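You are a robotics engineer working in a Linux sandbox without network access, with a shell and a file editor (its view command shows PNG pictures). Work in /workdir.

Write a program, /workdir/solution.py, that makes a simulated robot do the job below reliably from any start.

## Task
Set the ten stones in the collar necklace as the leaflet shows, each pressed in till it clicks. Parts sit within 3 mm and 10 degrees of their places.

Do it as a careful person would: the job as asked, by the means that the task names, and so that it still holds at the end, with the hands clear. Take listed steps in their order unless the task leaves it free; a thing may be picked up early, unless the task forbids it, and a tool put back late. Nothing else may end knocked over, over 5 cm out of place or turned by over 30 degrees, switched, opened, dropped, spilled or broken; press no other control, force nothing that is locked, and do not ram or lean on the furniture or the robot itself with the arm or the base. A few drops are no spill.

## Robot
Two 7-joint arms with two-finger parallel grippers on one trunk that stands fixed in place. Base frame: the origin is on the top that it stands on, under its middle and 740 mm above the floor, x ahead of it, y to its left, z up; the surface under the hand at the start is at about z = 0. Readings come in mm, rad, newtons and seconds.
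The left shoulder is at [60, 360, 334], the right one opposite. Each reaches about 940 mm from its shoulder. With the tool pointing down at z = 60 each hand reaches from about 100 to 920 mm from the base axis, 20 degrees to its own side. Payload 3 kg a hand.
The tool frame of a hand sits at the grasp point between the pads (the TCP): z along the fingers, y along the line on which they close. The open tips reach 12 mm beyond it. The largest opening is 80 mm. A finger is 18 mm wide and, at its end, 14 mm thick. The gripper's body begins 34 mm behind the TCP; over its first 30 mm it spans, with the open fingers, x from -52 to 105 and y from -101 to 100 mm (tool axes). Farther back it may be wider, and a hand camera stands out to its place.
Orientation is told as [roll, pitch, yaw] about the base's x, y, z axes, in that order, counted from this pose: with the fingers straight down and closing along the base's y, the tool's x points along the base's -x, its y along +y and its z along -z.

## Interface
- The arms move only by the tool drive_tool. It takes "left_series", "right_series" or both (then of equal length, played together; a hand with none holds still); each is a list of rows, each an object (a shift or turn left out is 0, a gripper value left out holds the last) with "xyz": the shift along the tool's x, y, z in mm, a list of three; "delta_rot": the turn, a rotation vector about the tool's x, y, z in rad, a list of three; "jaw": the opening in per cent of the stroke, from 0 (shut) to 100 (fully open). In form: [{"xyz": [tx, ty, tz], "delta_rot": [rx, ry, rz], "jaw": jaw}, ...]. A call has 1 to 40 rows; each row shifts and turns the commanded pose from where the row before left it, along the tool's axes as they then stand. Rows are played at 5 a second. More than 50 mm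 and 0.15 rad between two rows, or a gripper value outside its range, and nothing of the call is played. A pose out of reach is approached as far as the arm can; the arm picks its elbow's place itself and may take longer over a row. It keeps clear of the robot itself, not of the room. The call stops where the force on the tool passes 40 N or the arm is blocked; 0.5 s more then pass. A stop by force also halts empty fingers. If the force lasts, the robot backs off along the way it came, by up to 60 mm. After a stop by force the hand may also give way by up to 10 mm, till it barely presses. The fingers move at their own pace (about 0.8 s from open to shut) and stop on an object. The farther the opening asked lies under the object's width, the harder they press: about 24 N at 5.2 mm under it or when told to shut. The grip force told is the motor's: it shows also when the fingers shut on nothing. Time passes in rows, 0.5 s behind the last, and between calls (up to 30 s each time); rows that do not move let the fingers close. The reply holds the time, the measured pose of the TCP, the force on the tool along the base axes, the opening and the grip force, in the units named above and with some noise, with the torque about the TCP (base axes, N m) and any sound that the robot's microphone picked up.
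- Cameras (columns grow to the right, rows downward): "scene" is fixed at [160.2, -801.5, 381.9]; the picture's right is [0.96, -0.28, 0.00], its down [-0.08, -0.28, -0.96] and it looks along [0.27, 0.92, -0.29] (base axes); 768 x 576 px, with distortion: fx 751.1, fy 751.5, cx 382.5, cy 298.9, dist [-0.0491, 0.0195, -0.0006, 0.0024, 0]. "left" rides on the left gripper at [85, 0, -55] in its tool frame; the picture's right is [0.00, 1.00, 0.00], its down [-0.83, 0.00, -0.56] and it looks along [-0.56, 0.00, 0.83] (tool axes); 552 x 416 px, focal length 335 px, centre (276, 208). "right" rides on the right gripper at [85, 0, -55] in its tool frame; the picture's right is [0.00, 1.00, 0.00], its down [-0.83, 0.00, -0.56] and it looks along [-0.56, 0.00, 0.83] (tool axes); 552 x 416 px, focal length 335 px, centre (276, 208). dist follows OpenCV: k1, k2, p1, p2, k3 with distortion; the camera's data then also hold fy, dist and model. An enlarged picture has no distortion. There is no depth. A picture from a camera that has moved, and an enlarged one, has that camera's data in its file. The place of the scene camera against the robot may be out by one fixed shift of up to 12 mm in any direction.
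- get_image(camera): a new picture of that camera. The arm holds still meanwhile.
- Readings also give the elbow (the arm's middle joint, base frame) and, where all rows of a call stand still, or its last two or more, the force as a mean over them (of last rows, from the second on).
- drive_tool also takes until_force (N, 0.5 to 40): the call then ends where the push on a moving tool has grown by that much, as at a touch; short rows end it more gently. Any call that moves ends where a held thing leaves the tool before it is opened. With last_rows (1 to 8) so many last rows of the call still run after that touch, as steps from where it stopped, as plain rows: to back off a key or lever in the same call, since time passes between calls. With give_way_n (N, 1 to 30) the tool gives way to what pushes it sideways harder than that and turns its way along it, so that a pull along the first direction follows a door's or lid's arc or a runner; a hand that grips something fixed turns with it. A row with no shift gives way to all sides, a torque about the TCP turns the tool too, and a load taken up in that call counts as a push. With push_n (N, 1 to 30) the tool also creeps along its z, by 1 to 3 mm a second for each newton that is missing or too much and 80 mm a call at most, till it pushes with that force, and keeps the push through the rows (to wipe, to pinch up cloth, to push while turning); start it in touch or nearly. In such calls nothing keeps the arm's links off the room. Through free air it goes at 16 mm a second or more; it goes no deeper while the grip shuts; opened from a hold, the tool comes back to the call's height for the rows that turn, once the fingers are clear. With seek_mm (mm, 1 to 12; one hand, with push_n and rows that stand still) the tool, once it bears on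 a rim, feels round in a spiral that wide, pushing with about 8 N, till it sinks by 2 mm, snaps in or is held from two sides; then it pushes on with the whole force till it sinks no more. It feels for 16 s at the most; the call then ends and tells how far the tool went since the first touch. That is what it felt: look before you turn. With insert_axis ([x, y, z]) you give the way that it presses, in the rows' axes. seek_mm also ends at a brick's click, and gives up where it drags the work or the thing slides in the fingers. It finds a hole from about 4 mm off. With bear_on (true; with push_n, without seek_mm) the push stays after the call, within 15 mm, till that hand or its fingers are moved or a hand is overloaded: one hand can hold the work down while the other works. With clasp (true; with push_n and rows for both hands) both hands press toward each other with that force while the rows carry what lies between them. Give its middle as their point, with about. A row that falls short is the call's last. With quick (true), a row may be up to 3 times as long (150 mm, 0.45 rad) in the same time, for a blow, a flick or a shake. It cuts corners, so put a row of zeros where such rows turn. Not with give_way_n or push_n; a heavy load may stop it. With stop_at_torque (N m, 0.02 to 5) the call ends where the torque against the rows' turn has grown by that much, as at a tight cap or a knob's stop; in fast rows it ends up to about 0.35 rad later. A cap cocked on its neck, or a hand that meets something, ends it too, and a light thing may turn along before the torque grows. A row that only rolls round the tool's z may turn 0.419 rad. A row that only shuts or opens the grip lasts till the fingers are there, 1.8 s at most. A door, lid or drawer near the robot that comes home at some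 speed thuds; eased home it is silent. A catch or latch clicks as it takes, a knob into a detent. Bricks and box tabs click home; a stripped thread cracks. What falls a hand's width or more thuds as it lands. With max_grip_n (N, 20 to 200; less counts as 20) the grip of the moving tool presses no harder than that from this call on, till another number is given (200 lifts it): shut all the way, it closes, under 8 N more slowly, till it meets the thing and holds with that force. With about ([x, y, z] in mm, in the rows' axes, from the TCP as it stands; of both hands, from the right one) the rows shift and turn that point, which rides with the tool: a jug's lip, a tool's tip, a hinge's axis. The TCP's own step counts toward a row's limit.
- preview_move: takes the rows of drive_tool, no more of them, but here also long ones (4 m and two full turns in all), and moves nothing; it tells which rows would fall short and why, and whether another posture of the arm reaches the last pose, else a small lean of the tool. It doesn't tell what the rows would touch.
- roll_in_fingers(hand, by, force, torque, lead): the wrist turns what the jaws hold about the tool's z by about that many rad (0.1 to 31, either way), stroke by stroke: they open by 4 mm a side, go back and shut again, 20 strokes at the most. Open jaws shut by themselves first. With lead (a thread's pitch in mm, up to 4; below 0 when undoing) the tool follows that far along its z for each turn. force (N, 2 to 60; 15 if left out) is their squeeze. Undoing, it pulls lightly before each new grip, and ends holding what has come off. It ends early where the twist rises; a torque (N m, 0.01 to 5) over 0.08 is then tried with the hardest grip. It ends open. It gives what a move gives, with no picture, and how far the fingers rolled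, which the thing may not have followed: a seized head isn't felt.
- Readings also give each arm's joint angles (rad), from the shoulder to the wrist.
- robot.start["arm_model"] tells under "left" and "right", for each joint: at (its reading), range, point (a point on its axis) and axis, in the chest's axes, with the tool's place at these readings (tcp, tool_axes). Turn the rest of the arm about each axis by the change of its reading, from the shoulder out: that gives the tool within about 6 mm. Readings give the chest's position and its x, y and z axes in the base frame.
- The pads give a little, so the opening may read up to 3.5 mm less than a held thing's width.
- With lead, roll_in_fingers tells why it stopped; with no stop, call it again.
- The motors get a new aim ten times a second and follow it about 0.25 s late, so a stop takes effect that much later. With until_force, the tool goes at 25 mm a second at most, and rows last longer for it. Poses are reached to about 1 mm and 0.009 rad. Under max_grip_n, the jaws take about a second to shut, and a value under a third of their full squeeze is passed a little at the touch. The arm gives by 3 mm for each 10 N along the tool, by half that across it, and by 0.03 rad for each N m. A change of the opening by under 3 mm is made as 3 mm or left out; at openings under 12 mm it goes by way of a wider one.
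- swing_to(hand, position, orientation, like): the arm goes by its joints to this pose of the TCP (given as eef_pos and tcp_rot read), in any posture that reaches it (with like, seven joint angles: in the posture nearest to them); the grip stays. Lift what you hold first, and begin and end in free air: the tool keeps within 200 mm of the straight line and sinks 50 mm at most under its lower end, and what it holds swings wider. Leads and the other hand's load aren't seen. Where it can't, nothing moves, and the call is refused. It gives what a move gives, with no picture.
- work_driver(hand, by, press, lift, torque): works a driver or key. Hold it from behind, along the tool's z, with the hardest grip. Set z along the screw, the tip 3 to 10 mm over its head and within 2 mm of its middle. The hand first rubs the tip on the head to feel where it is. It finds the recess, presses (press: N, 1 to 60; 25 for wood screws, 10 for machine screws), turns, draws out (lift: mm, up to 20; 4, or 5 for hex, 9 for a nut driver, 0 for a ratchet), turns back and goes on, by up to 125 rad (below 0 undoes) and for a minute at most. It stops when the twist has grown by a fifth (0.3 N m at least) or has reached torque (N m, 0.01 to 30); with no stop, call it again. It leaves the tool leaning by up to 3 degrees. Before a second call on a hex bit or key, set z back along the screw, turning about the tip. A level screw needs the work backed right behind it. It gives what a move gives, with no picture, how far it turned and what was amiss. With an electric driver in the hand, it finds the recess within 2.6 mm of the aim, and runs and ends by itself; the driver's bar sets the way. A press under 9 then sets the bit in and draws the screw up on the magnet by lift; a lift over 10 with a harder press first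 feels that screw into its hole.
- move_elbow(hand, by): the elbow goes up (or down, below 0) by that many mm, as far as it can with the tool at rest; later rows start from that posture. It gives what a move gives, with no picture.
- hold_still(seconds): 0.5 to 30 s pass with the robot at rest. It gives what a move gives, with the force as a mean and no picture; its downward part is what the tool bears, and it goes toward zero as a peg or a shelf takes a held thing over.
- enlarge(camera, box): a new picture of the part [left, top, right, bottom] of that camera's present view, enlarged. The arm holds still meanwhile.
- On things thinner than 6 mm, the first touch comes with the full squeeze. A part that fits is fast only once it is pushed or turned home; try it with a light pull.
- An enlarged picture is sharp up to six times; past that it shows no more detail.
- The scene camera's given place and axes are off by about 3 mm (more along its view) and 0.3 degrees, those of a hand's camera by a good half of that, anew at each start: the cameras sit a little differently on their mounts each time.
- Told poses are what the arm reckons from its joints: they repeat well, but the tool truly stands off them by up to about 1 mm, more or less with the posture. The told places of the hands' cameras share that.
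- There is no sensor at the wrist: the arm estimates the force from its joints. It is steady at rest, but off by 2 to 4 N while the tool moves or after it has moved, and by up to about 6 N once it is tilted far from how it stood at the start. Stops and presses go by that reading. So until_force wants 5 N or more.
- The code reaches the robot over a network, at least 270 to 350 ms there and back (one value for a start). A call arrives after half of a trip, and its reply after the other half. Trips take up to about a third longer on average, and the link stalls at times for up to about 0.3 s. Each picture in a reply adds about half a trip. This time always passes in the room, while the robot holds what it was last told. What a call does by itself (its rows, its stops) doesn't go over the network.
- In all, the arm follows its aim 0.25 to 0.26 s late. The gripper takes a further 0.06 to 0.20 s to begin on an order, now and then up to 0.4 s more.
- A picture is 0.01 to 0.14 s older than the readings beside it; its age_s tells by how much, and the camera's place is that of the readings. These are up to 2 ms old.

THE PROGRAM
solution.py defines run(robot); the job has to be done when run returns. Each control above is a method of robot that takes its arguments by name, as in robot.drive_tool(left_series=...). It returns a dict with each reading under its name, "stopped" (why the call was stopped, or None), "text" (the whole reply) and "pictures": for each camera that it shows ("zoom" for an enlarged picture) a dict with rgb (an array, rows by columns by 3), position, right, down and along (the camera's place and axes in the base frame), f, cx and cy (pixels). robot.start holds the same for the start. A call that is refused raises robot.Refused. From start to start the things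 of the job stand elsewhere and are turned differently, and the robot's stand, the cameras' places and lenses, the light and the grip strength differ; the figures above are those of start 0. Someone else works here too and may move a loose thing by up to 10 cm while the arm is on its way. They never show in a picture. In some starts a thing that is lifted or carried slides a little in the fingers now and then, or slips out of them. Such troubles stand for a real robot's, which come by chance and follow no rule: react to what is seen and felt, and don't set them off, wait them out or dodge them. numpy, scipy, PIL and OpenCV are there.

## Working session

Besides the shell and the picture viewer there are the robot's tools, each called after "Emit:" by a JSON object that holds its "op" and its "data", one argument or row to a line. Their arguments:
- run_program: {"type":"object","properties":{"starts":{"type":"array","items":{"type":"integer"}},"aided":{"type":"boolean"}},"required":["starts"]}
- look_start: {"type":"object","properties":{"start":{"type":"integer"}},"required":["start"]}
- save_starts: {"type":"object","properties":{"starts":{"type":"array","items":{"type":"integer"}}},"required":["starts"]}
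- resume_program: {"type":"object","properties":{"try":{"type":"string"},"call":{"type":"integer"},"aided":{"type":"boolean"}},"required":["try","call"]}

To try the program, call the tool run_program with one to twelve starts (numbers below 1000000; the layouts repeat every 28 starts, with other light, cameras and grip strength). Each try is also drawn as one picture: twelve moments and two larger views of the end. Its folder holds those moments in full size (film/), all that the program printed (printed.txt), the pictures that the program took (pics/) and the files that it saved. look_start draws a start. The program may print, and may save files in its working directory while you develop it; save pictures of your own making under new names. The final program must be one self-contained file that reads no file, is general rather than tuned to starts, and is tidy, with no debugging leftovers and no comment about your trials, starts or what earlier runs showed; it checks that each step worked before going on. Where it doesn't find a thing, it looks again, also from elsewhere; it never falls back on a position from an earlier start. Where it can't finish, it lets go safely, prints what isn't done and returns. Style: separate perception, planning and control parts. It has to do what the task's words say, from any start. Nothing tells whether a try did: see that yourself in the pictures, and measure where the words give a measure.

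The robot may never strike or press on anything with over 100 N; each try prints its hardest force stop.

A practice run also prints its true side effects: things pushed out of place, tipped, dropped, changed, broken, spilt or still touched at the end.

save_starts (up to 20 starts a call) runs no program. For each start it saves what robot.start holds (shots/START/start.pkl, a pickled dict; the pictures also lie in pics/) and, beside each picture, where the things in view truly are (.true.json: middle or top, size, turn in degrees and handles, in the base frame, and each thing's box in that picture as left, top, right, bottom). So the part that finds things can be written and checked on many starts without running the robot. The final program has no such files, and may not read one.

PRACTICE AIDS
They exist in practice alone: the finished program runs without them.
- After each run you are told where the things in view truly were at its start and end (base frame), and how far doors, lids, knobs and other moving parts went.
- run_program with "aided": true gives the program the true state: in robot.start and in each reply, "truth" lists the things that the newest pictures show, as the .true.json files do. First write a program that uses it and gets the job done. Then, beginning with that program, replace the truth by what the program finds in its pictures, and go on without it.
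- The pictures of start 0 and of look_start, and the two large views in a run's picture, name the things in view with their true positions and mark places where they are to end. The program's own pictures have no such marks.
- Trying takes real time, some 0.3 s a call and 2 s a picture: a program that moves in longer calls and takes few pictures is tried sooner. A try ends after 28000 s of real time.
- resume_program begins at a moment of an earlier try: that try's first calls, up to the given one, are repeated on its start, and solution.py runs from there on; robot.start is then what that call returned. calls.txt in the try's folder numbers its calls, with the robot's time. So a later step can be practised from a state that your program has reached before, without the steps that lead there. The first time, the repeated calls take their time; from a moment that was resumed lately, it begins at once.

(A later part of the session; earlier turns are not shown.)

```bash
cd /workdir; cat src/a_shapes.py src/b_vision.py
```

```text
"""Set the ten stones of the collar necklace as its leaflet shows.

The hand cameras find the collar, the leaflet's stand and the stones. Each stone is picked up,
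measured in the fingers, lowered into its bezel and pressed till it clicks.

Lengths are in mm, angles in rad, forces in N. A "frame" is a 4x4 matrix. A "station" is a pose of
a hand written as [x, y, z, lean about x, lean about y, yaw], with a yaw that does not wrap.
"""
from collections import namedtuple
from dataclasses import dataclass, replace
from functools import lru_cache
from itertools import islice, product, takewhile

import cv2
import numpy as np
from scipy.optimize import least_squares
from scipy.spatial import ConvexHull
from scipy.spatial.transform import Rotation


class Trouble(Exception):
    """A step did not work."""


class DeadEnd(Trouble):
    """No stone of the colour that is needed is known to lie where a hand can get at it."""


# ======================================================================================
# Geometry
# ======================================================================================

FINGERS_DOWN = np.diag([-1.0, 1.0, -1.0])


def frame(position=(0, 0, 0), turn=(0, 0, 0)):
    """A frame from a position and a rotation vector or matrix."""
    result = np.eye(4)
    result[:3, :3] = turn if np.ndim(turn) == 2 else Rotation.from_rotvec(turn).as_matrix()
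    result[:3, 3] = position
    return result


def flat_frame(x, y, z, yaw):
    return frame((x, y, z), (0, 0, yaw))


def inverse(pose):
    return frame(-pose[:3, :3].T @ pose[:3, 3], pose[:3, :3].T)


def transform(pose, points):
    return np.asarray(points, float) @ pose[:3, :3].T + pose[:3, 3]


def nudged(pose, change):
    """The frame shifted and turned about its own origin, along the axes that it is given in."""
    return frame(pose[:3, 3] + change[:3], Rotation.from_rotvec(change[3:]).as_matrix() @ pose[:3, :3])


def turn_between(first, second):
    return Rotation.from_matrix(first[:3, :3].T @ second[:3, :3]).as_rotvec()


def yaw_of(pose):
    return np.arctan2(pose[1, 0], pose[0, 0])


def tilt_of(pose):
    return np.arccos(np.clip(pose[2, 2], -1, 1))


def wrapped(angle, period=2 * np.pi):
    return (angle + period / 2) % period - period / 2


def distance(first, second):
    """How far apart two places are, seen from above."""
    return np.hypot(first[0] - second[0], first[1] - second[1])


def heading(angle):
    return np.stack([np.cos(angle), np.sin(angle)], -1)


def unit(vectors):
    return vectors / np.maximum(np.linalg.norm(vectors, axis=-1, keepdims=True), 1e-9)


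def at_height(points, z):
    return np.column_stack([points, np.full(len(points), float(z))])


def side_normals(polygon):
    """The outward normals of an anticlockwise polygon's sides."""
    return unit(np.roll(polygon, -1, 0) - polygon)[:, ::-1] * [1, -1]


def grown(polygon, margin):
    """A convex, anticlockwise polygon with each side moved outward."""
    after = side_normals(polygon)
    before = np.roll(after, 1, 0)
    return polygon + margin * (after + before) / (1 + (after * before).sum(1))[:, None]


def rectangle(x0, x1, y0, y1):
    return np.array([[x0, y0], [x1, y0], [x1, y1], [x0, y1]], float)


def ring_pieces(inner, outer, first, last):
    """Four-sided pieces that make up the part of a ring between two angles, in degrees."""
    out = heading(np.radians(np.linspace(first, last, int((last - first) / 14) + 2)))
    return [np.array([inner * a, outer * a, outer * b, inner * b]) for a, b in zip(out, out[1:])]


def both_sides(parts):
    """Polygons with their heights, and their mirror images in the x axis."""
    return parts + [(polygon[::-1] * [1, -1], top) for polygon, top in parts]


def station_frame(station):
    turn = Rotation.from_rotvec([station[3], station[4], 0]) * Rotation.from_rotvec([0, 0, station[5]])
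    return frame(station[:3], turn.as_matrix() @ FINGERS_DOWN)


def frame_station(pose, near_yaw):
    """The station of a hand's frame, with the yaw that is nearest to the given one."""
    upright = pose[:3, :3] @ FINGERS_DOWN
    lean = unit(np.cross([0, 0, 1], upright[:, 2])) * tilt_of(upright)
    yaw = yaw_of(Rotation.from_rotvec(-lean).as_matrix() @ upright)
    return np.r_[pose[:3, 3], lean[:2], near_yaw + wrapped(yaw - near_yaw)]


def pitched(position, yaw, pitch):
    """The station of a hand that leans about its closing line; above 0 its camera's side goes up."""
    return np.r_[position, pitch * heading(yaw + np.pi / 2), yaw]


def raised(station, by):
    return station + [0, 0, by, 0, 0, 0]


def at_level(station, z):
    return raised(station, z - station[2])


# ======================================================================================
# The parts, and where the leaflet puts them
# ======================================================================================

STONE_FOOT, STONE_SEAM, STONE_GIRDLE, STONE_SHOULDER, STONE_TOP = 1.0, 6.4, 11.67, 14.15, 16.0


class Cut:
    """A stone's shape: a gold foot under a coloured gem. Its origin is under the foot."""

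    def __init__(self, outline, symmetry, centre=0.0, table=(0.53, 15.4)):
        self.outline = np.array(outline, float)
        self.symmetry = symmetry
        self.middle = np.array([centre, 0, STONE_TOP / 2])
        gem, centre = grown(self.outline, -0.2), self.middle[:2]
        self.foot = at_height(self.outline, STONE_FOOT)
        self.seam, self.girdle = at_height(gem, STONE_SEAM), at_height(gem, STONE_GIRDLE)
        shoulder = at_height(centre + ((gem + np.roll(gem, 1, 0)) / 2 - centre) * 0.835, STONE_SHOULDER)
        self.table = at_height(centre + (gem - centre) * table[0], table[1])
        self.gem = ConvexHull(np.vstack([self.seam, self.girdle, shoulder, self.table]))
        self.body = ConvexHull(np.vstack([self.foot, self.girdle, shoulder, self.table]))


_DOZEN = heading(np.arange(12) * np.pi / 6)
ROUND = Cut(8.5 * _DOZEN, 12)
OVAL = Cut(_DOZEN * [14, 10.5], 2)
SQUARE = Cut([[9, -6], [9, 6], [6, 9], [-6, 9], [-9, 6], [-9, -6], [-6, -9], [6, -9]], 4,
             table=(0.555, 15.8))
PEAR = Cut(np.vstack([[[18.5, -1.2], [18.5, 1.2]], 9.5 * _DOZEN[2:11]]), 1, centre=4.1)
CUTS = {"purple": PEAR, "red": OVAL, "green": SQUARE, "pink": ROUND, "yellow": ROUND, "blue": ROUND}

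# The collar's frame lies on the bench under the middle of the neck; x points to the neck's opening.
PAD_TOP, BEZEL_FLOOR, PLATE_TOP, BEZEL_RIM = 20.0, 23.0, 22.6, 27.0
PAD = rectangle(-159, 89, -118, 118)
NECK_RADIUS, PLATE_RADIUS = 66.0, 101.0
BEZEL_WALL, BEZEL_MOUTH, BEZEL_OUTSIDE, CHAMFER_DEPTH = 0.6, 1.55, 2.9, 1.35
LEAFLET_WIDTH, LEAFLET_HEIGHT, LEAFLET_SLOPE = 420.0, 265.0, np.radians(63)


@dataclass(frozen=True)
class Bezel:
    colour: str
    x: float
    y: float

    @property
    def cut(self):
        return CUTS[self.colour]

    @property
    def seat(self):
        """The frame of a stone that is set here, in the collar's frame."""
        return frame((self.x, self.y, BEZEL_FLOOR))

    def seats(self, collar):
        """All the frames, in the base frame, in which its stone fits."""
        count = self.cut.symmetry
        return [collar @ self.seat @ flat_frame(0, 0, 0, 2 * np.pi * k / count) for k in range(count)]

    def outline(self, margin):
        return grown(self.cut.outline, margin) + [self.x, self.y]

    def __str__(self):
        side = "left" if self.y > 0 else "right" if self.y < 0 else "middle"
        return f"{side} {self.colour} stone"


# In the order of the leaflet's steps; pairs by their distance from the neck's middle and their angle.
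BEZELS = [Bezel("purple", -138.0, 0.0), Bezel("red", -88.0, 0.0)] + [
    Bezel(colour, -radius * np.cos(np.radians(degrees)), side * radius * np.sin(np.radians(degrees)))
    for colour, radius, degrees in [("pink", 123, 17), ("green", 88, 25), ("yellow", 88, 72), ("blue", 88, 49)]
    for side in (1, -1)]

# The collar and what holds it, as outlines with their heights.
PLATE = both_sides([(piece, PLATE_TOP) for piece in ring_pieces(NECK_RADIUS, PLATE_RADIUS, 95, 180)]
                   + [(np.array([[-86.0, 0], [-86, 52], [-127, 34], [-132, 0]]), PLATE_TOP)])
RIMS = [(bezel.outline(BEZEL_OUTSIDE), BEZEL_RIM) for bezel in BEZELS]
BAND = both_sides([(piece, 24.0) for piece in ring_pieces(68, 72.6, 13, 97)] + [(4 * _DOZEN + [68.1, 15.6], 28.0)])
CLAMPS = both_sides([(rectangle(23, 35, 54, 90), 26.5), (5.5 * _DOZEN + [29, 81.6], 30.0)])
PAD_BRACKETS = both_sides([(rectangle(52, 77, 118, 140), 6.5), (5.5 * _DOZEN + [64.5, 128.5], 10.0)])

# The hand, in its tool frame.
FINGER_TIP, FINGER_WIDTH, FINGER_THICKNESS, FULL_OPENING = 12.0, 18.0, 14.0, 80.0
CAMERA_IN_TOOL = frame((85, 0, -55), unit(np.array([[0, 1, 0], [-0.827, 0, -0.562], [-0.562, 0, 0.827]])).T)


@dataclass(eq=False)
class Stone:
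    """A loose stone, as last seen. One that stands is upright on the bench or the bare pad."""
    colour: str
    pose: np.ndarray
    stands: bool = True

    @property
    def cut(self):
        return CUTS[self.colour]

    @property
    def middle(self):
        return transform(self.pose, self.cut.middle)

    @property
    def corners(self):
        return transform(self.pose, np.vstack([at_height(self.cut.outline, 0), self.cut.gem.points]))

    @property
    def bearing(self):
        """The way that it leans, seen from above; its yaw if it hardly does."""
        x, y, z = self.pose[:3, 2]
        return yaw_of(self.pose) if abs(z) > 0.97 else np.arctan2(y, x)


# ======================================================================================
# Perception: pictures and edge fitting
# ======================================================================================

class View:
    """A picture of a hand's camera. The mount corrects the camera's told place; the gap between the
    fingers and the collar's frame tell what they and the pad hide."""

    def __init__(self, picture, mount, gap, collar):
        rgb = np.ascontiguousarray(picture["rgb"])
        self.f, self.centre = picture["f"], np.array([picture["cx"], picture["cy"]])
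        self.size = np.array(rgb.shape[1::-1])
        self.log = np.log(cv2.GaussianBlur(rgb.astype(np.float32), (0, 0), 0.7) + 8)
        axes = np.column_stack([picture[name] for name in ("right", "down", "along")])
        self.pose = frame(picture["position"], Rotation.from_matrix(axes).as_matrix()) @ mount
        self.gap, self.collar = gap, collar

    def pixels(self, in_camera):
        return self.centre + self.f * in_camera[..., :2] / np.maximum(in_camera[..., 2:], 1.0)

    def project(self, points):
        return self.pixels(transform(inverse(self.pose), points))

    def on_level(self, pixel, z):
        """Where the ray through a pixel meets the level z."""
        ray = self.pose[:3, :3] @ np.r_[(pixel - self.centre) / self.f, 1]
        return self.pose[:3, 3] + ray * (z - self.pose[2, 3]) / min(ray[2], -1e-3)

    def scale_at(self, point):
        """Pixels per mm."""
        return self.f / np.linalg.norm(point - self.pose[:3, 3])

    def shows(self, in_camera, border=3):
        """Which points lie in the picture and are not hidden."""
        pixels = self.pixels(in_camera)
        inside = ((pixels > border) & (pixels < self.size - border)).all(-1) & (in_camera[..., 2] > 1)
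        return inside & ~self.behind_fingers(in_camera) & ~self.behind_pad(in_camera)

    def behind_fingers(self, in_camera):
        eye = CAMERA_IN_TOOL[:3, 3]
        rays = in_camera @ CAMERA_IN_TOOL[:3, :3].T
        part = (FINGER_WIDTH / 2 - eye[0]) / np.minimum(rays[..., 0], -1e-3)
        front = eye + rays * part[..., None]
        sideways, along = np.abs(front[..., 1]) - self.gap / 2, front[..., 2]
        flare = np.maximum(-along - 3, 0)
        return (part < 1) & (along < FINGER_TIP + 2) & (sideways > -2 - 0.3 * flare) & (sideways < 18 + 1.5 * flare)

    def behind_pad(self, in_camera):
        if self.collar is None:
            return np.zeros(in_camera.shape[:-1], bool)
        to_collar = inverse(self.collar) @ self.pose
        eye, rays = to_collar[:3, 3], in_camera @ to_collar[:3, :3].T
        crossing = eye + rays * (PAD_TOP - eye[2]) / np.minimum(rays[..., 2:], -1e-3)
        return (eye[2] + rays[..., 2] < PAD_TOP - 2) & on_pad(crossing[..., 0], crossing[..., 1], margin=1.5)

    def sample(self, pixels):
        where = (pixels - 0.5).astype(np.float32)
        return cv2.remap(self.log, where[..., 0], where[..., 1], cv2.INTER_LINEAR, borderMode=cv2.BORDER_REPLICATE)


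def edge_samples(starts, ends, spacing):
    """Points along line pieces, clear of the corners, and the line's direction at each."""
    points, directions = [np.zeros((0, 3))], [np.zeros((0, 3))]
    for start, end in zip(starts, ends):
        count = max(int(np.linalg.norm(end - start) / spacing), 1)
        points.append(start + np.outer((np.arange(count) + 1) / (count + 1), end - start))
        directions.append(np.tile(unit(end - start), (count, 1)))
    return np.vstack(points), np.vstack(directions)


def match_edges(view, to_camera, points, directions, window):
    """Look across each model edge, by up to window mm, for the strongest step in the picture.

    Gives the model points that found one, the pixels found, the normals there (scaled to turn
    pixels into mm) and how many points were in sight.
    """
    in_camera = transform(to_camera, points)
    scale = view.f / np.median(in_camera[:, 2])
    reach = max(window * scale, 1.5) + 1
    seen = view.shows(in_camera, reach + 3)
    if not seen.any():
        return points[:0], np.zeros((0, 2)), np.zeros((0, 2)), 0
    points, pixels = points[seen], view.pixels(in_camera[seen])
    along = unit(view.pixels(transform(to_camera, points + 0.1 * directions[seen])) - pixels)
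    across = along[:, ::-1] * [1, -1]
    offsets = np.arange(-np.ceil(reach), np.ceil(reach) + 0.1, 0.5)
    line = pixels[:, None] + offsets[:, None] * across[:, None]
    profile = np.mean([view.sample(line + shift * along[:, None]) for shift in (-2, -1, 0, 1, 2)], 0)
    profile = np.exp(profile / 2)
    steps = np.linalg.norm(profile[:, 4:] - profile[:, :-4], axis=-1)
    best = steps.argmax(1)
    found = (best > 0) & (best < steps.shape[1] - 1) & (steps.max(1) > 0.25)
    rows, best = np.nonzero(found)[0], best[found]
    before, peak, after = (steps[rows, best + k] for k in (-1, 0, 1))
    offset = offsets[best + 2] + 0.25 * (before - after) / (before - 2 * peak + after - 1e-9)
    return points[rows], pixels[rows] + offset[:, None] * across[rows], across[rows] / scale, len(points)


def fit_edges(views, placement, edges, spread, windows, start=None):
    """Fit a model to the edges in some views.

    placement(change, view) takes the model to that view's camera, edges(eye, window) lists the
    model's edges that show from there, and spread is how far each entry of change may be from 0.
    Gives the change and the share of the edge points that lie on an edge of the pictures.
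    """
    spread = np.asarray(spread, float)
    change = np.zeros(len(spread)) if start is None else start
    for window in windows:
        matches = []
        for view in views:
            to_camera = placement(change, view)
            matches.append(match_edges(view, to_camera, *edges(inverse(to_camera)[:3, 3], window), window))

        def misses(trial):
            return np.concatenate([
                ((view.pixels(transform(placement(trial, view), points)) - pixels) * normals).sum(1)
                for view, (points, pixels, normals, _) in zip(views, matches)])

        noise = max(window / 4, 0.1)
        for _ in range(4):
            miss = misses(change)
            slopes = np.column_stack([(misses(change + step) - miss) / 1e-3 for step in np.diag(spread * 1e-3)])
            weights = 0.25 / (noise ** 2 + miss ** 2)
            normal = slopes.T @ (slopes * weights[:, None]) + np.eye(len(spread))
            change = change - spread * np.linalg.solve(normal, slopes.T @ (weights * miss) + change / spread)
    in_sight = sum(match[3] for match in matches)
    return change, (np.abs(misses(change)) < 2 * noise).sum() / max(in_sight, 20)


# ======================================================================================
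# Perception: the collar and the leaflet
# ======================================================================================

MAP_STEP = 2.0
MAP_X, MAP_Y = np.arange(0, 800, MAP_STEP), np.arange(-600, 600, MAP_STEP)


def from_above(view, z):
    """The view laid on the level z (rows along x, columns along y), and which cells it shows."""
    cells = np.stack(np.broadcast_arrays(MAP_X[:, None], MAP_Y, z), -1)
    in_camera = transform(inverse(view.pose), cells)
    return view.sample(view.pixels(in_camera)), view.shows(in_camera)


def best_placement(respond, yaws):
    """The place and yaw where respond(yaw), a map of scores, is highest; and that score."""
    best = None
    for yaw in yaws:
        _, score, _, (column, row) = cv2.minMaxLoc(respond(yaw))
        if best is None or score > best[1]:
            best = flat_frame(MAP_X[row], MAP_Y[column], 0, yaw), score
    return best


def stencil(yaw, radius):
    """Coordinates of a square of map cells, in a frame at its middle that is turned by yaw."""
    steps = np.arange(-radius, radius + 1, MAP_STEP)
    x, y = np.meshgrid(steps, steps, indexing="ij")
    return x * np.cos(yaw) + y * np.sin(yaw), y * np.cos(yaw) - x * np.sin(yaw)


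def on_plate(x, y):
    """Whether points of the collar's frame lie over its gold plate."""
    radius = np.hypot(x, y)
    lobe = (radius < 132) & (x < 0) & (np.abs(y) < 52 + 0.45 * (x + 86))
    covered = (radius > NECK_RADIUS) & (((radius < PLATE_RADIUS) & (x < -8)) | (lobe & (radius > 90)))
    for bezel in BEZELS:
        covered = covered | (np.hypot(x - bezel.x, y - bezel.y) < 12)
    return covered


def on_pad(x, y, margin=0.0):
    (x0, y0), (x1, y1) = PAD[0] - margin, PAD[2] + margin
    return (x > x0) & (x < x1) & (y > y0) & (y < y1)


def match_collar(view):
    """The collar's rough frame, from its bright shape on the dark pad, and how well that stands out."""
    colours, shown = from_above(view, PLATE_TOP)
    warmth = np.where(shown, colours[..., 0] - 0.5 * colours[..., 2], 0).astype(np.float32)
    warmth[~shown] = np.median(warmth[shown])

    def respond(yaw):
        x, y = stencil(yaw, 200)
        gold = on_plate(x, y)
        dark = on_pad(x, y) & ~gold
        return cv2.filter2D(warmth, -1, (gold / gold.sum() - dark / dark.sum()).astype(np.float32))

    pose, _ = best_placement(respond, np.radians(np.arange(-180, 180, 6)))
    return best_placement(respond, yaw_of(pose) + np.radians(np.arange(-5, 6)))


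def find_collar(views):
    """The collar's rough frame, from the view that shows it best; None if none does."""
    pose, contrast = max((match_collar(view) for view in views), key=lambda match: match[1])
    return pose if contrast > 0.5 else None


def find_leaflet(views):
    """The frame of the middle of the leaflet's bottom edge, x pointing behind it; or None."""
    rises, counts = 0.0, 0.0
    for view in views:
        colours, shown = from_above(view, 0.0)
        near, far = colours[:-4], colours[4:]
        paper = far[..., 0] - far[..., 2] < 0.45
        rise = np.clip(far[..., 2] - near[..., 2], -0.3, 0.9) * paper * (near[..., 0] - near[..., 2] > 0.35)
        shown = shown[:-4] & shown[4:]
        rises = rises + np.pad(rise * shown, ((2, 2), (0, 0)))
        counts = counts + np.pad(shown, ((2, 2), (0, 0)))
    rises = (rises / np.maximum(counts, 1)).astype(np.float32)

    def respond(yaw):
        x, y = stencil(yaw, LEAFLET_WIDTH / 2)
        edge = np.maximum(1 - np.abs(x) / 4, 0) * (np.abs(y) < LEAFLET_WIDTH / 2)
        return cv2.filter2D(rises, -1, (edge / edge.sum()).astype(np.float32))

    pose, score = best_placement(respond, np.radians(np.arange(-40, 40.5, 1)))
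    return pose if score > 0.35 else None


class CollarEdges:
    """The edges of the collar in its own frame: for a wide search those against the dark pad, for a
    narrow one those of the plate and of the given (empty) bezels."""

    def __init__(self, bezels):
        def ring(polygon, z, spacing=1.6, beyond=0.0):
            corners = at_height(polygon, z)
            points, directions = edge_samples(corners, np.roll(corners, -1, 0), spacing)
            wanted = np.hypot(*points[:, :2].T) > beyond
            return points[wanted], directions[wanted]

        def arc(radius, degrees, sense):
            out = heading(np.radians(degrees))
            return at_height(radius * out, PLATE_TOP), at_height(sense * out[:, ::-1] * [-1, 1], 0)

        # Each part shows while the eye lies outside of it by so much, from and to, for each mm of height.
        self.pad = [(*ring(PAD, PAD_TOP, 8), -np.inf, 0.0)]
        arcs = [(*arc(NECK_RADIUS, np.arange(100, 261, 2), -1), -np.inf, 0.3),
                (*arc(PLATE_RADIUS, np.r_[117:147:1.5, 214:244:1.5], 1), -np.inf, 0.3)]
        self.outline, self.detail = list(arcs), list(arcs)
        for bezel in bezels:
            radius, outside = np.hypot(bezel.x, bezel.y), bezel.outline(BEZEL_OUTSIDE)
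            if radius > PLATE_RADIUS:
                self.outline += [(*ring(outside, BEZEL_RIM, 1.2, radius), -np.inf, 0.0),
                                 (*ring(outside, PAD_TOP + 1, 1.2, radius), 0.0, 0.3)]
            for margin, z, least, most in [(BEZEL_OUTSIDE, BEZEL_RIM, 0.2, np.inf),
                                           (BEZEL_MOUTH, BEZEL_RIM, -np.inf, 0.5),
                                           (BEZEL_WALL, BEZEL_RIM - CHAMFER_DEPTH, -np.inf, 0.4),
                                           (BEZEL_WALL, BEZEL_FLOOR, -np.inf, -0.3)]:
                self.detail.append((*ring(bezel.outline(margin), z), least, most))

    def __call__(self, eye, window):
        parts = self.outline + self.pad if window > 4 else self.outline if window > 0.8 else self.detail
        shown = []
        for points, directions, least, most in parts:
            to_eye = eye - points
            outside = (to_eye[:, 0] * directions[:, 1] - to_eye[:, 1] * directions[:, 0]) / to_eye[:, 2]
            shown.append(np.hstack([points, directions])[(outside > least) & (outside < most)])
        return np.hsplit(np.vstack(shown), 2)


def fit_collar_and_mount(wide_views, close_views, rough):
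    """The collar's frame and the camera's mount, from views of one hand turned different ways; or None."""
    def parts(change):
        return nudged(rough, np.r_[change[:2], 0, 0, 0, change[2]]), frame(change[3:6], change[6:])

    def placement(change, view):
        collar, mount = parts(change)
        return inverse(view.pose @ mount) @ collar

    edges, spread = CollarEdges(BEZELS), [8, 8, 0.05] + [2.5] * 3 + [0.004] * 3
    change, _ = fit_edges(wide_views, placement, edges, spread, (9, 6, 4, 3, 2))
    change, share = fit_edges(close_views, placement, edges, spread, (2, 1.2, 0.6, 0.5, 0.4), change)
    note("calibration share", round(share, 2))
    return parts(change) if share > 0.55 else None


def refit_collar(view, collar, bezels, about):
    """The collar's frame as one close view shows it, given a frame that is nearly right."""
    def moved(change):
        return nudged(frame(about), change) @ frame(-about) @ collar

    change, share = fit_edges([view], lambda change, view: inverse(view.pose) @ moved(change),
                              CollarEdges(bezels), [0.5] * 3 + [0.002] * 3, (0.8, 0.6, 0.5))
    note("hover collar", change[:3].round(2), round(share, 2))
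    return moved(change) if share > 0.3 else collar
```

```bash
cd /workdir; cat src/c_stones.py
```

```text
# ======================================================================================
# Perception: the stones
# ======================================================================================

SUPPORT_DIRECTIONS = heading(np.arange(48) * np.pi / 24)
FINE_WINDOWS = (1.2, 0.8, 0.5, 0.3, 0.25)
STANDING_SPREAD = (1.5, 1.5, 0.1, 0.005, 0.005, 0.15)


@lru_cache(maxsize=8)
def colour_mask(view, colour):
    """Which pixels have a stone's colour, judged by the ratios of red and blue to green."""
    red, blue = view.log[..., 0] - view.log[..., 1], view.log[..., 2] - view.log[..., 1]
    mask = {"green": lambda: (red < -0.22) & (blue < 0.1),
            "blue": lambda: (blue > 0.27) & (red < 0.45 * blue),
            "purple": lambda: (blue > 0.2) & (red > 0.15) & (blue > 0.65 * red),
            "pink": lambda: (red + blue > 0.36) & (red > 0.2) & (red < 1.15) & (blue > -0.08) & (blue < 0.8 * red),
            "red": lambda: (red > 0.5) & (red + blue > 0.45) & (blue < 0.3 * red),
            "yellow": lambda: (blue < -0.95) & (red < 0.45),
            "gold": lambda: (blue < -0.62) & (red < 0.6) & (red > 0)}[colour]()
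    return cv2.morphologyEx(mask.astype(np.uint8), cv2.MORPH_OPEN, np.ones((3, 3), np.uint8))


@dataclass
class Patch:
    """A patch of colour: its place on some level, and the corners of its outline in the picture."""
    place: np.ndarray
    corners: np.ndarray


def colour_patches(view, colour, z, strict=False):
    """The stone-sized patches of a colour, with their places on the level z.

    From close by, a strip of a gem will do. Gold in the shade passes for yellow, unless the search is strict.
    """
    mask = colour_mask(view, colour)
    patches = []
    for contour in cv2.findContours(mask, cv2.RETR_EXTERNAL, cv2.CHAIN_APPROX_NONE)[0]:
        hull = cv2.convexHull(contour)
        pixel, radius = cv2.minEnclosingCircle(hull)
        place = view.on_level(np.add(pixel, 0.5), z)
        scale = view.scale_at(place)
        least_area = 18 if scale > 3 and colour not in ("yellow", "gold") else 35
        if not (4 < (radius + 0.5) / scale < 21 and cv2.contourArea(hull) / scale ** 2 > least_area):
            continue
        inside = cv2.drawContours(np.zeros_like(mask), [contour if colour == "red" else hull], 0, 1, -1)
        red, green, blue = view.log[inside > 0].T
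        if colour in ("red", "pink") and (np.percentile(red - green, 75) > 1.0) != (colour == "red"):
            continue
        if colour == "yellow" and strict and np.percentile(blue - green, 10) > -1.65:
            continue
        patches.append(Patch(place, hull[:, 0] + 0.5))
    return patches


def nearest_patch(view, colour, place, within):
    patches = [patch for patch in colour_patches(view, colour, place[2]) if distance(patch.place, place) < within]
    return min(patches, key=lambda patch: distance(patch.place, place), default=None)


def sightings(view, colour, level_at):
    """The things in a view that look like a stone of that colour, each as a list of the places where
    it may stand: along one ray there can be one on the pad and one beyond its edge."""
    for patch in colour_patches(view, colour, PAD_TOP + STONE_GIRDLE, strict=True):
        high, low = patch.place, view.on_level(view.project(patch.place), STONE_GIRDLE)
        places = [np.r_[high[:2], level_at(high)]] if level_at(high) > 0 else []
        yield places + [np.r_[low[:2], 0]] if level_at(low) == 0 or not places else places


class Outline:
    """A coloured patch in a view, kept as how far it reaches in each direction."""

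    def __init__(self, view, corners):
        self.view = view
        self.reaches = (corners @ SUPPORT_DIRECTIONS.T).max(0) + 0.5
        self.centre = 2 * (self.reaches[:, None] * SUPPORT_DIRECTIONS).mean(0)

    def misses(self, hull, pose):
        """By how many mm a shape would reach beyond the patch, in each direction where that would show."""
        view = self.view
        to_camera = inverse(view.pose) @ pose
        lit = hull.equations @ np.r_[inverse(to_camera)[:3, 3], 1]
        lit[hull.equations[:, 2] < -0.99] = -np.inf
        corners = transform(to_camera, hull.points[np.unique(hull.simplices[lit >= min(lit.max(), 0)])])
        reaches = view.pixels(corners) @ SUPPORT_DIRECTIONS.T
        misses = (reaches.max(0) - self.reaches) / view.scale_at(pose[:3, 3])
        return np.where(view.shows(corners)[reaches.argmax(0)], misses, np.minimum(misses, 0))


def coloured_parts(colour):
    """What a stone's patch can show: its gem; of a yellow one also the gem with its foot."""
    return [CUTS[colour].gem] + [CUTS[colour].body] * (colour == "yellow")


def fit_outlines(outlines, hull, guess, spread):
    """Fit the coloured part of a stone to outlines. Gives its frame and the mean miss in mm."""
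    spread = np.asarray(spread, float)

    def misses(change):
        pose = nudged(guess, change * spread)
        return np.concatenate([outline.misses(hull, pose) for outline in outlines])

    def residuals(change):
        miss = misses(change) / 0.3
        return np.r_[miss / (1 + miss ** 2) ** 0.25, change]

    change = least_squares(residuals, np.zeros(6), method="lm", max_nfev=150).x
    return nudged(guess, change * spread), np.abs(misses(change)).mean()


def spun(pose, cut):
    """A stone's frame turned about its own axis to some yaws that look different."""
    count = max(8 // cut.symmetry, 2)
    return [pose @ frame(cut.middle, (0, 0, yaw)) @ frame(-cut.middle)
            for yaw in np.arange(count) * 2 * np.pi / cut.symmetry / count]


class StoneEdges:
    """The edges of a stone above some height that show from an eye: its outline and its rings."""

    def __init__(self, cut, above):
        self.cut, self.above = cut, above

    def __call__(self, eye, window):
        cut, body = self.cut, self.cut.body
        facing = body.equations @ np.r_[eye, 1] > 0
        faces, corners = np.nonzero(facing[:, None] & ~facing[body.neighbors])
        pieces = [body.points[np.array([body.simplices[faces, (corners + k) % 3] for k in (1, 2)])]]
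        front = (side_normals(cut.outline) * unit(eye[:2] - cut.outline)).sum(1) > 0.3
        for ring in [cut.seam, cut.girdle] + [cut.foot] * int(eye[2] < 0):
            pieces.append(np.stack([ring, np.roll(ring, -1, 0)])[:, front])
        if window < 0.5 and eye[2] > STONE_TOP:
            pieces.append(np.stack([cut.table, np.roll(cut.table, -1, 0)]))
        points, directions = edge_samples(*np.concatenate(pieces, 1), 0.8)
        return points[points[:, 2] > self.above], directions[points[:, 2] > self.above]


def colour_share(views, colour, pose):
    """How much of a stone's gem has its colour where it faces the cameras; a half if none of it does."""
    gem = CUTS[colour].gem
    first, second, third = gem.points[gem.simplices.T]
    areas = np.linalg.norm(np.cross(second - first, third - first), axis=1) / 2 * (gem.equations[:, 2] > -0.99)
    coloured, in_sight = 5.0, 10.0
    for view in views:
        to_camera = inverse(view.pose) @ pose
        middles = transform(to_camera, (first + second + third) / 3)
        facing = np.maximum(gem.equations[:, :3] @ unit(inverse(to_camera)[:3, 3]) - 0.3, 0)
        seen_areas = areas * facing * view.shows(middles)
        columns, rows = np.clip(view.pixels(middles), 0, view.size - 1).astype(int).T
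        coloured += seen_areas @ colour_mask(view, colour)[rows, columns]
        in_sight += seen_areas.sum()
    return coloured / in_sight


def fit_stone(views, colour, guess, spread, above=0.0, windows=FINE_WINDOWS):
    """Refine a stone's frame on its edges.

    Gives the frame, and as its score the share of the edges that were found; less if the gem lacks its colour.
    """
    change, share = fit_edges(views, lambda change, view: inverse(view.pose) @ nudged(guess, change),
                              StoneEdges(CUTS[colour], above), spread, windows)
    pose = nudged(guess, change)
    return pose, share * min(colour_share(views, colour, pose) / 0.4, 1)


def best_of(fits):
    return max(fits, key=lambda fit: fit[1])


def standing_fits(view, colour, place):
    """Frames that an upright stone near a place may have, on its level, and how well each of them fits."""
    cut = CUTS[colour]
    patch = nearest_patch(view, colour, place + [0, 0, STONE_GIRDLE], 22)
    if patch is None:
        return
    outlines, upright = [Outline(view, patch.corners)], frame(np.r_[patch.place[:2] - cut.middle[:2], place[2]])
    for hull in coloured_parts(colour):
        rough, miss = min((fit_outlines(outlines, hull, guess, [10, 10, 0.3, 0.005, 0.005, 2])
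                           for guess in spun(upright, cut)), key=lambda fit: fit[1])
        for wide_windows in (), (2.7, 2):
            pose, score = fit_stone([view], colour, rough, STANDING_SPREAD, windows=wide_windows + FINE_WINDOWS)
            in_sight = view.shows(transform(inverse(view.pose) @ pose, cut.gem.points[len(cut.seam):])).mean()
            note("standing", colour, pose[:3, 3].round(1), np.degrees(yaw_of(pose)).round(1), round(in_sight, 2), round(miss, 2), round(score, 2))
            if in_sight > 0.7 and (score > 0.55 and miss < 1.2 or score > 0.4 and miss < 0.25):
                yield flat_frame(*pose[:2, 3], place[2], yaw_of(pose)), score
                break


def measure_standing(view, colour, places):
    """The stone of that colour that stands upright at about one of some places; or None."""
    fits = [fit for place in places for fit in standing_fits(view, colour, place)]
    return Stone(colour, best_of(fits)[0]) if fits else None


def meeting_point(outlines, near):
    """The point that the middles of patches in several views show, drawn a little toward a guess."""
    normal, target = 0.01 * np.eye(3), 0.01 * near
    for outline in outlines:
        eye = outline.view.pose[:3, 3]
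        ray = unit(outline.view.on_level(outline.centre, 0) - eye)
        across = np.eye(3) - np.outer(ray, ray)
        normal, target = normal + across, target + across @ eye
    return np.linalg.solve(normal, target)


def lying_guesses(cut, centre):
    """Frames of a stone that is tilted and turned in all sorts of ways, with its gem's middle at a point.

    On its head it shows only the near side of its gem, which then seems to lie lower than it does.
    """
    guesses = []
    for tilt, count, lift in [(0, 1, 0), (0.5, 6, 0), (1.0, 10, 0), (np.pi / 2, 16, 0), (2.3, 6, 0),
                              (np.pi, 1, 0), (np.pi, 1, 4), (np.pi, 1, 8)]:
        for axis in heading(np.arange(count) * 2 * np.pi / count):
            tilted = frame(centre + [0, 0, lift], np.r_[tilt * axis, 0])
            guesses += spun(tilted @ frame(-np.r_[cut.middle[:2], 10.0]), cut)
    return guesses


def look_alikes(cut, pose):
    """Frames that a stone's frame is easily mixed up with: turned over, or shifted along its axis."""
    return [pose @ frame(cut.middle + [0, 0, shift], (turn, 0, 0)) @ frame(-cut.middle)
            for turn in (0, np.pi) for shift in (-5.3, -2.6, 0, 2.6, 5.3)]


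def measure_fallen(views, colour, place):
    """The frame of a stone that lies in any way near a place, from several close views; or None."""
    cut = CUTS[colour]
    patches = [(view, nearest_patch(view, colour, place, 20)) for view in views]
    outlines = [Outline(view, patch.corners) for view, patch in patches if patch is not None]
    if not outlines:
        return None

    def shape_miss(pose):
        misses = np.array([outline.misses(cut.gem, pose) for outline in outlines])
        shifts = misses @ SUPPORT_DIRECTIONS * 2 / len(SUPPORT_DIRECTIONS)
        return np.abs(misses - shifts @ SUPPORT_DIRECTIONS.T).mean()

    def best_fit(guesses, wide_windows):
        windows = wide_windows + (2, 1.4, 1, 0.7, 0.5, 0.4)
        return best_of(fit_stone(views, colour, guess, [2, 2, 2, 0.2, 0.2, 0.2], windows=windows) for guess in guesses)

    guesses = sorted(lying_guesses(cut, meeting_point(outlines, place)), key=shape_miss)
    likeliest = [fit_outlines(outlines, hull, guess, [3, 3, 3, 0.15, 0.15, 0.15])[0]
                 for guess, hull in product(guesses[:16], coloured_parts(colour))]
    pose, score = best_fit(likeliest + [guess for guess in guesses if tilt_of(guess) > 3], ())
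    note("fallen first", round(score, 2))
    if score < 0.55:
        pose, score = best_fit([pose] + guesses, (4.5, 3.5, 2.7))
    pose, score = best_of([(pose, score), best_fit(look_alikes(cut, pose), ())])
    note("fallen", colour, len(outlines), transform(pose, cut.middle).round(1), "tilt", np.degrees(tilt_of(pose)).round(), round(score, 2))
    return pose if score > 0.45 else None


def measure_again(view, stone):
    """A known stone as a close view shows it, with about the same bearing; or None if it is gone."""
    if not stone.stands:
        pose, score = fit_stone([view], stone.colour, stone.pose, [1.5, 1.5, 0.2, 0.03, 0.03, 0.05])
        note("still lies", (pose - stone.pose)[:3, 3].round(1), round(score, 2))
        return replace(stone, pose=pose) if score > 0.3 else None
    level = stone.pose[2, 3]
    fits = [fit_stone([view], stone.colour, stone.pose, STANDING_SPREAD, windows=(2,) + FINE_WINDOWS),
            *standing_fits(view, stone.colour, np.r_[stone.middle[:2], level])]
    pose, score = best_of(fits)
    note("again", stone.colour, (pose - stone.pose)[:3, 3].round(1), np.round([fit[1] for fit in fits], 2))
    turn = wrapped(yaw_of(pose) - stone.bearing, 2 * np.pi / stone.cut.symmetry)
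    return replace(stone, pose=flat_frame(*pose[:2, 3], level, stone.bearing + turn)) if score > 0.4 else None


def measure_held(view, colour, expected, resting):
    """The frame of the stone between the fingers; or None if it does not show clearly.

    One picture tells little of the distance, so the expected height counts for more as long as the
    stone rests on the bench or has not moved in the picture.
    """
    cut, spread = CUTS[colour], [1.5, 1.5, 1.5, 0.05, 0.05, 0.15]
    middle = transform(expected, cut.middle)
    pose, score = fit_stone([view], colour, expected, spread)
    if score < 0.75:
        patch = nearest_patch(view, colour, middle, 20)
        guesses = [expected @ frame(step) for step in 2.5 * np.vstack([np.eye(3), -np.eye(3)])]
        if patch is not None:
            guesses += [fit_outlines([Outline(view, patch.corners)], hull, guess, [3, 3, 1.5, 0.15, 0.15, 0.3])[0]
                        for guess, hull in product(spun(expected, cut), coloured_parts(colour))]
        pose, score = best_of([(pose, score)] + [fit_stone([view], colour, guess, spread) for guess in guesses])
    shift, ray = transform(pose, cut.middle) - middle, unit(middle - view.pose[:3, 3])
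    note("held", colour, shift.round(2), "across", np.linalg.norm(np.cross(shift, ray)).round(2), np.degrees(turn_between(expected, pose)).round(1), round(score, 2))
    if resting or np.linalg.norm(np.cross(shift, ray)) < 0.7:
        pose = frame(-0.65 * shift[2] * ray / min(ray[2], -0.3)) @ pose
    return pose if score > 0.5 else None


def is_seated(view, bezel, collar):
    """Whether a close view shows the right stone sitting level in a bezel."""
    seat = collar @ bezel.seat
    pose, score = fit_stone([view], bezel.colour, seat, [0.7, 0.7, 0.7, 0.03, 0.03, 0.1], above=STONE_SEAM - 0.1)
    shift, lean = (pose - seat)[:3, 3], turn_between(seat, pose)[:2]
    note("seated", bezel, shift.round(2), np.degrees(turn_between(seat, pose)).round(1), round(score, 2), round(colour_share([view], bezel.colour, pose), 2))
    return score > 0.5 and np.linalg.norm(shift) < 2.5 and np.linalg.norm(lean) < 0.1
```

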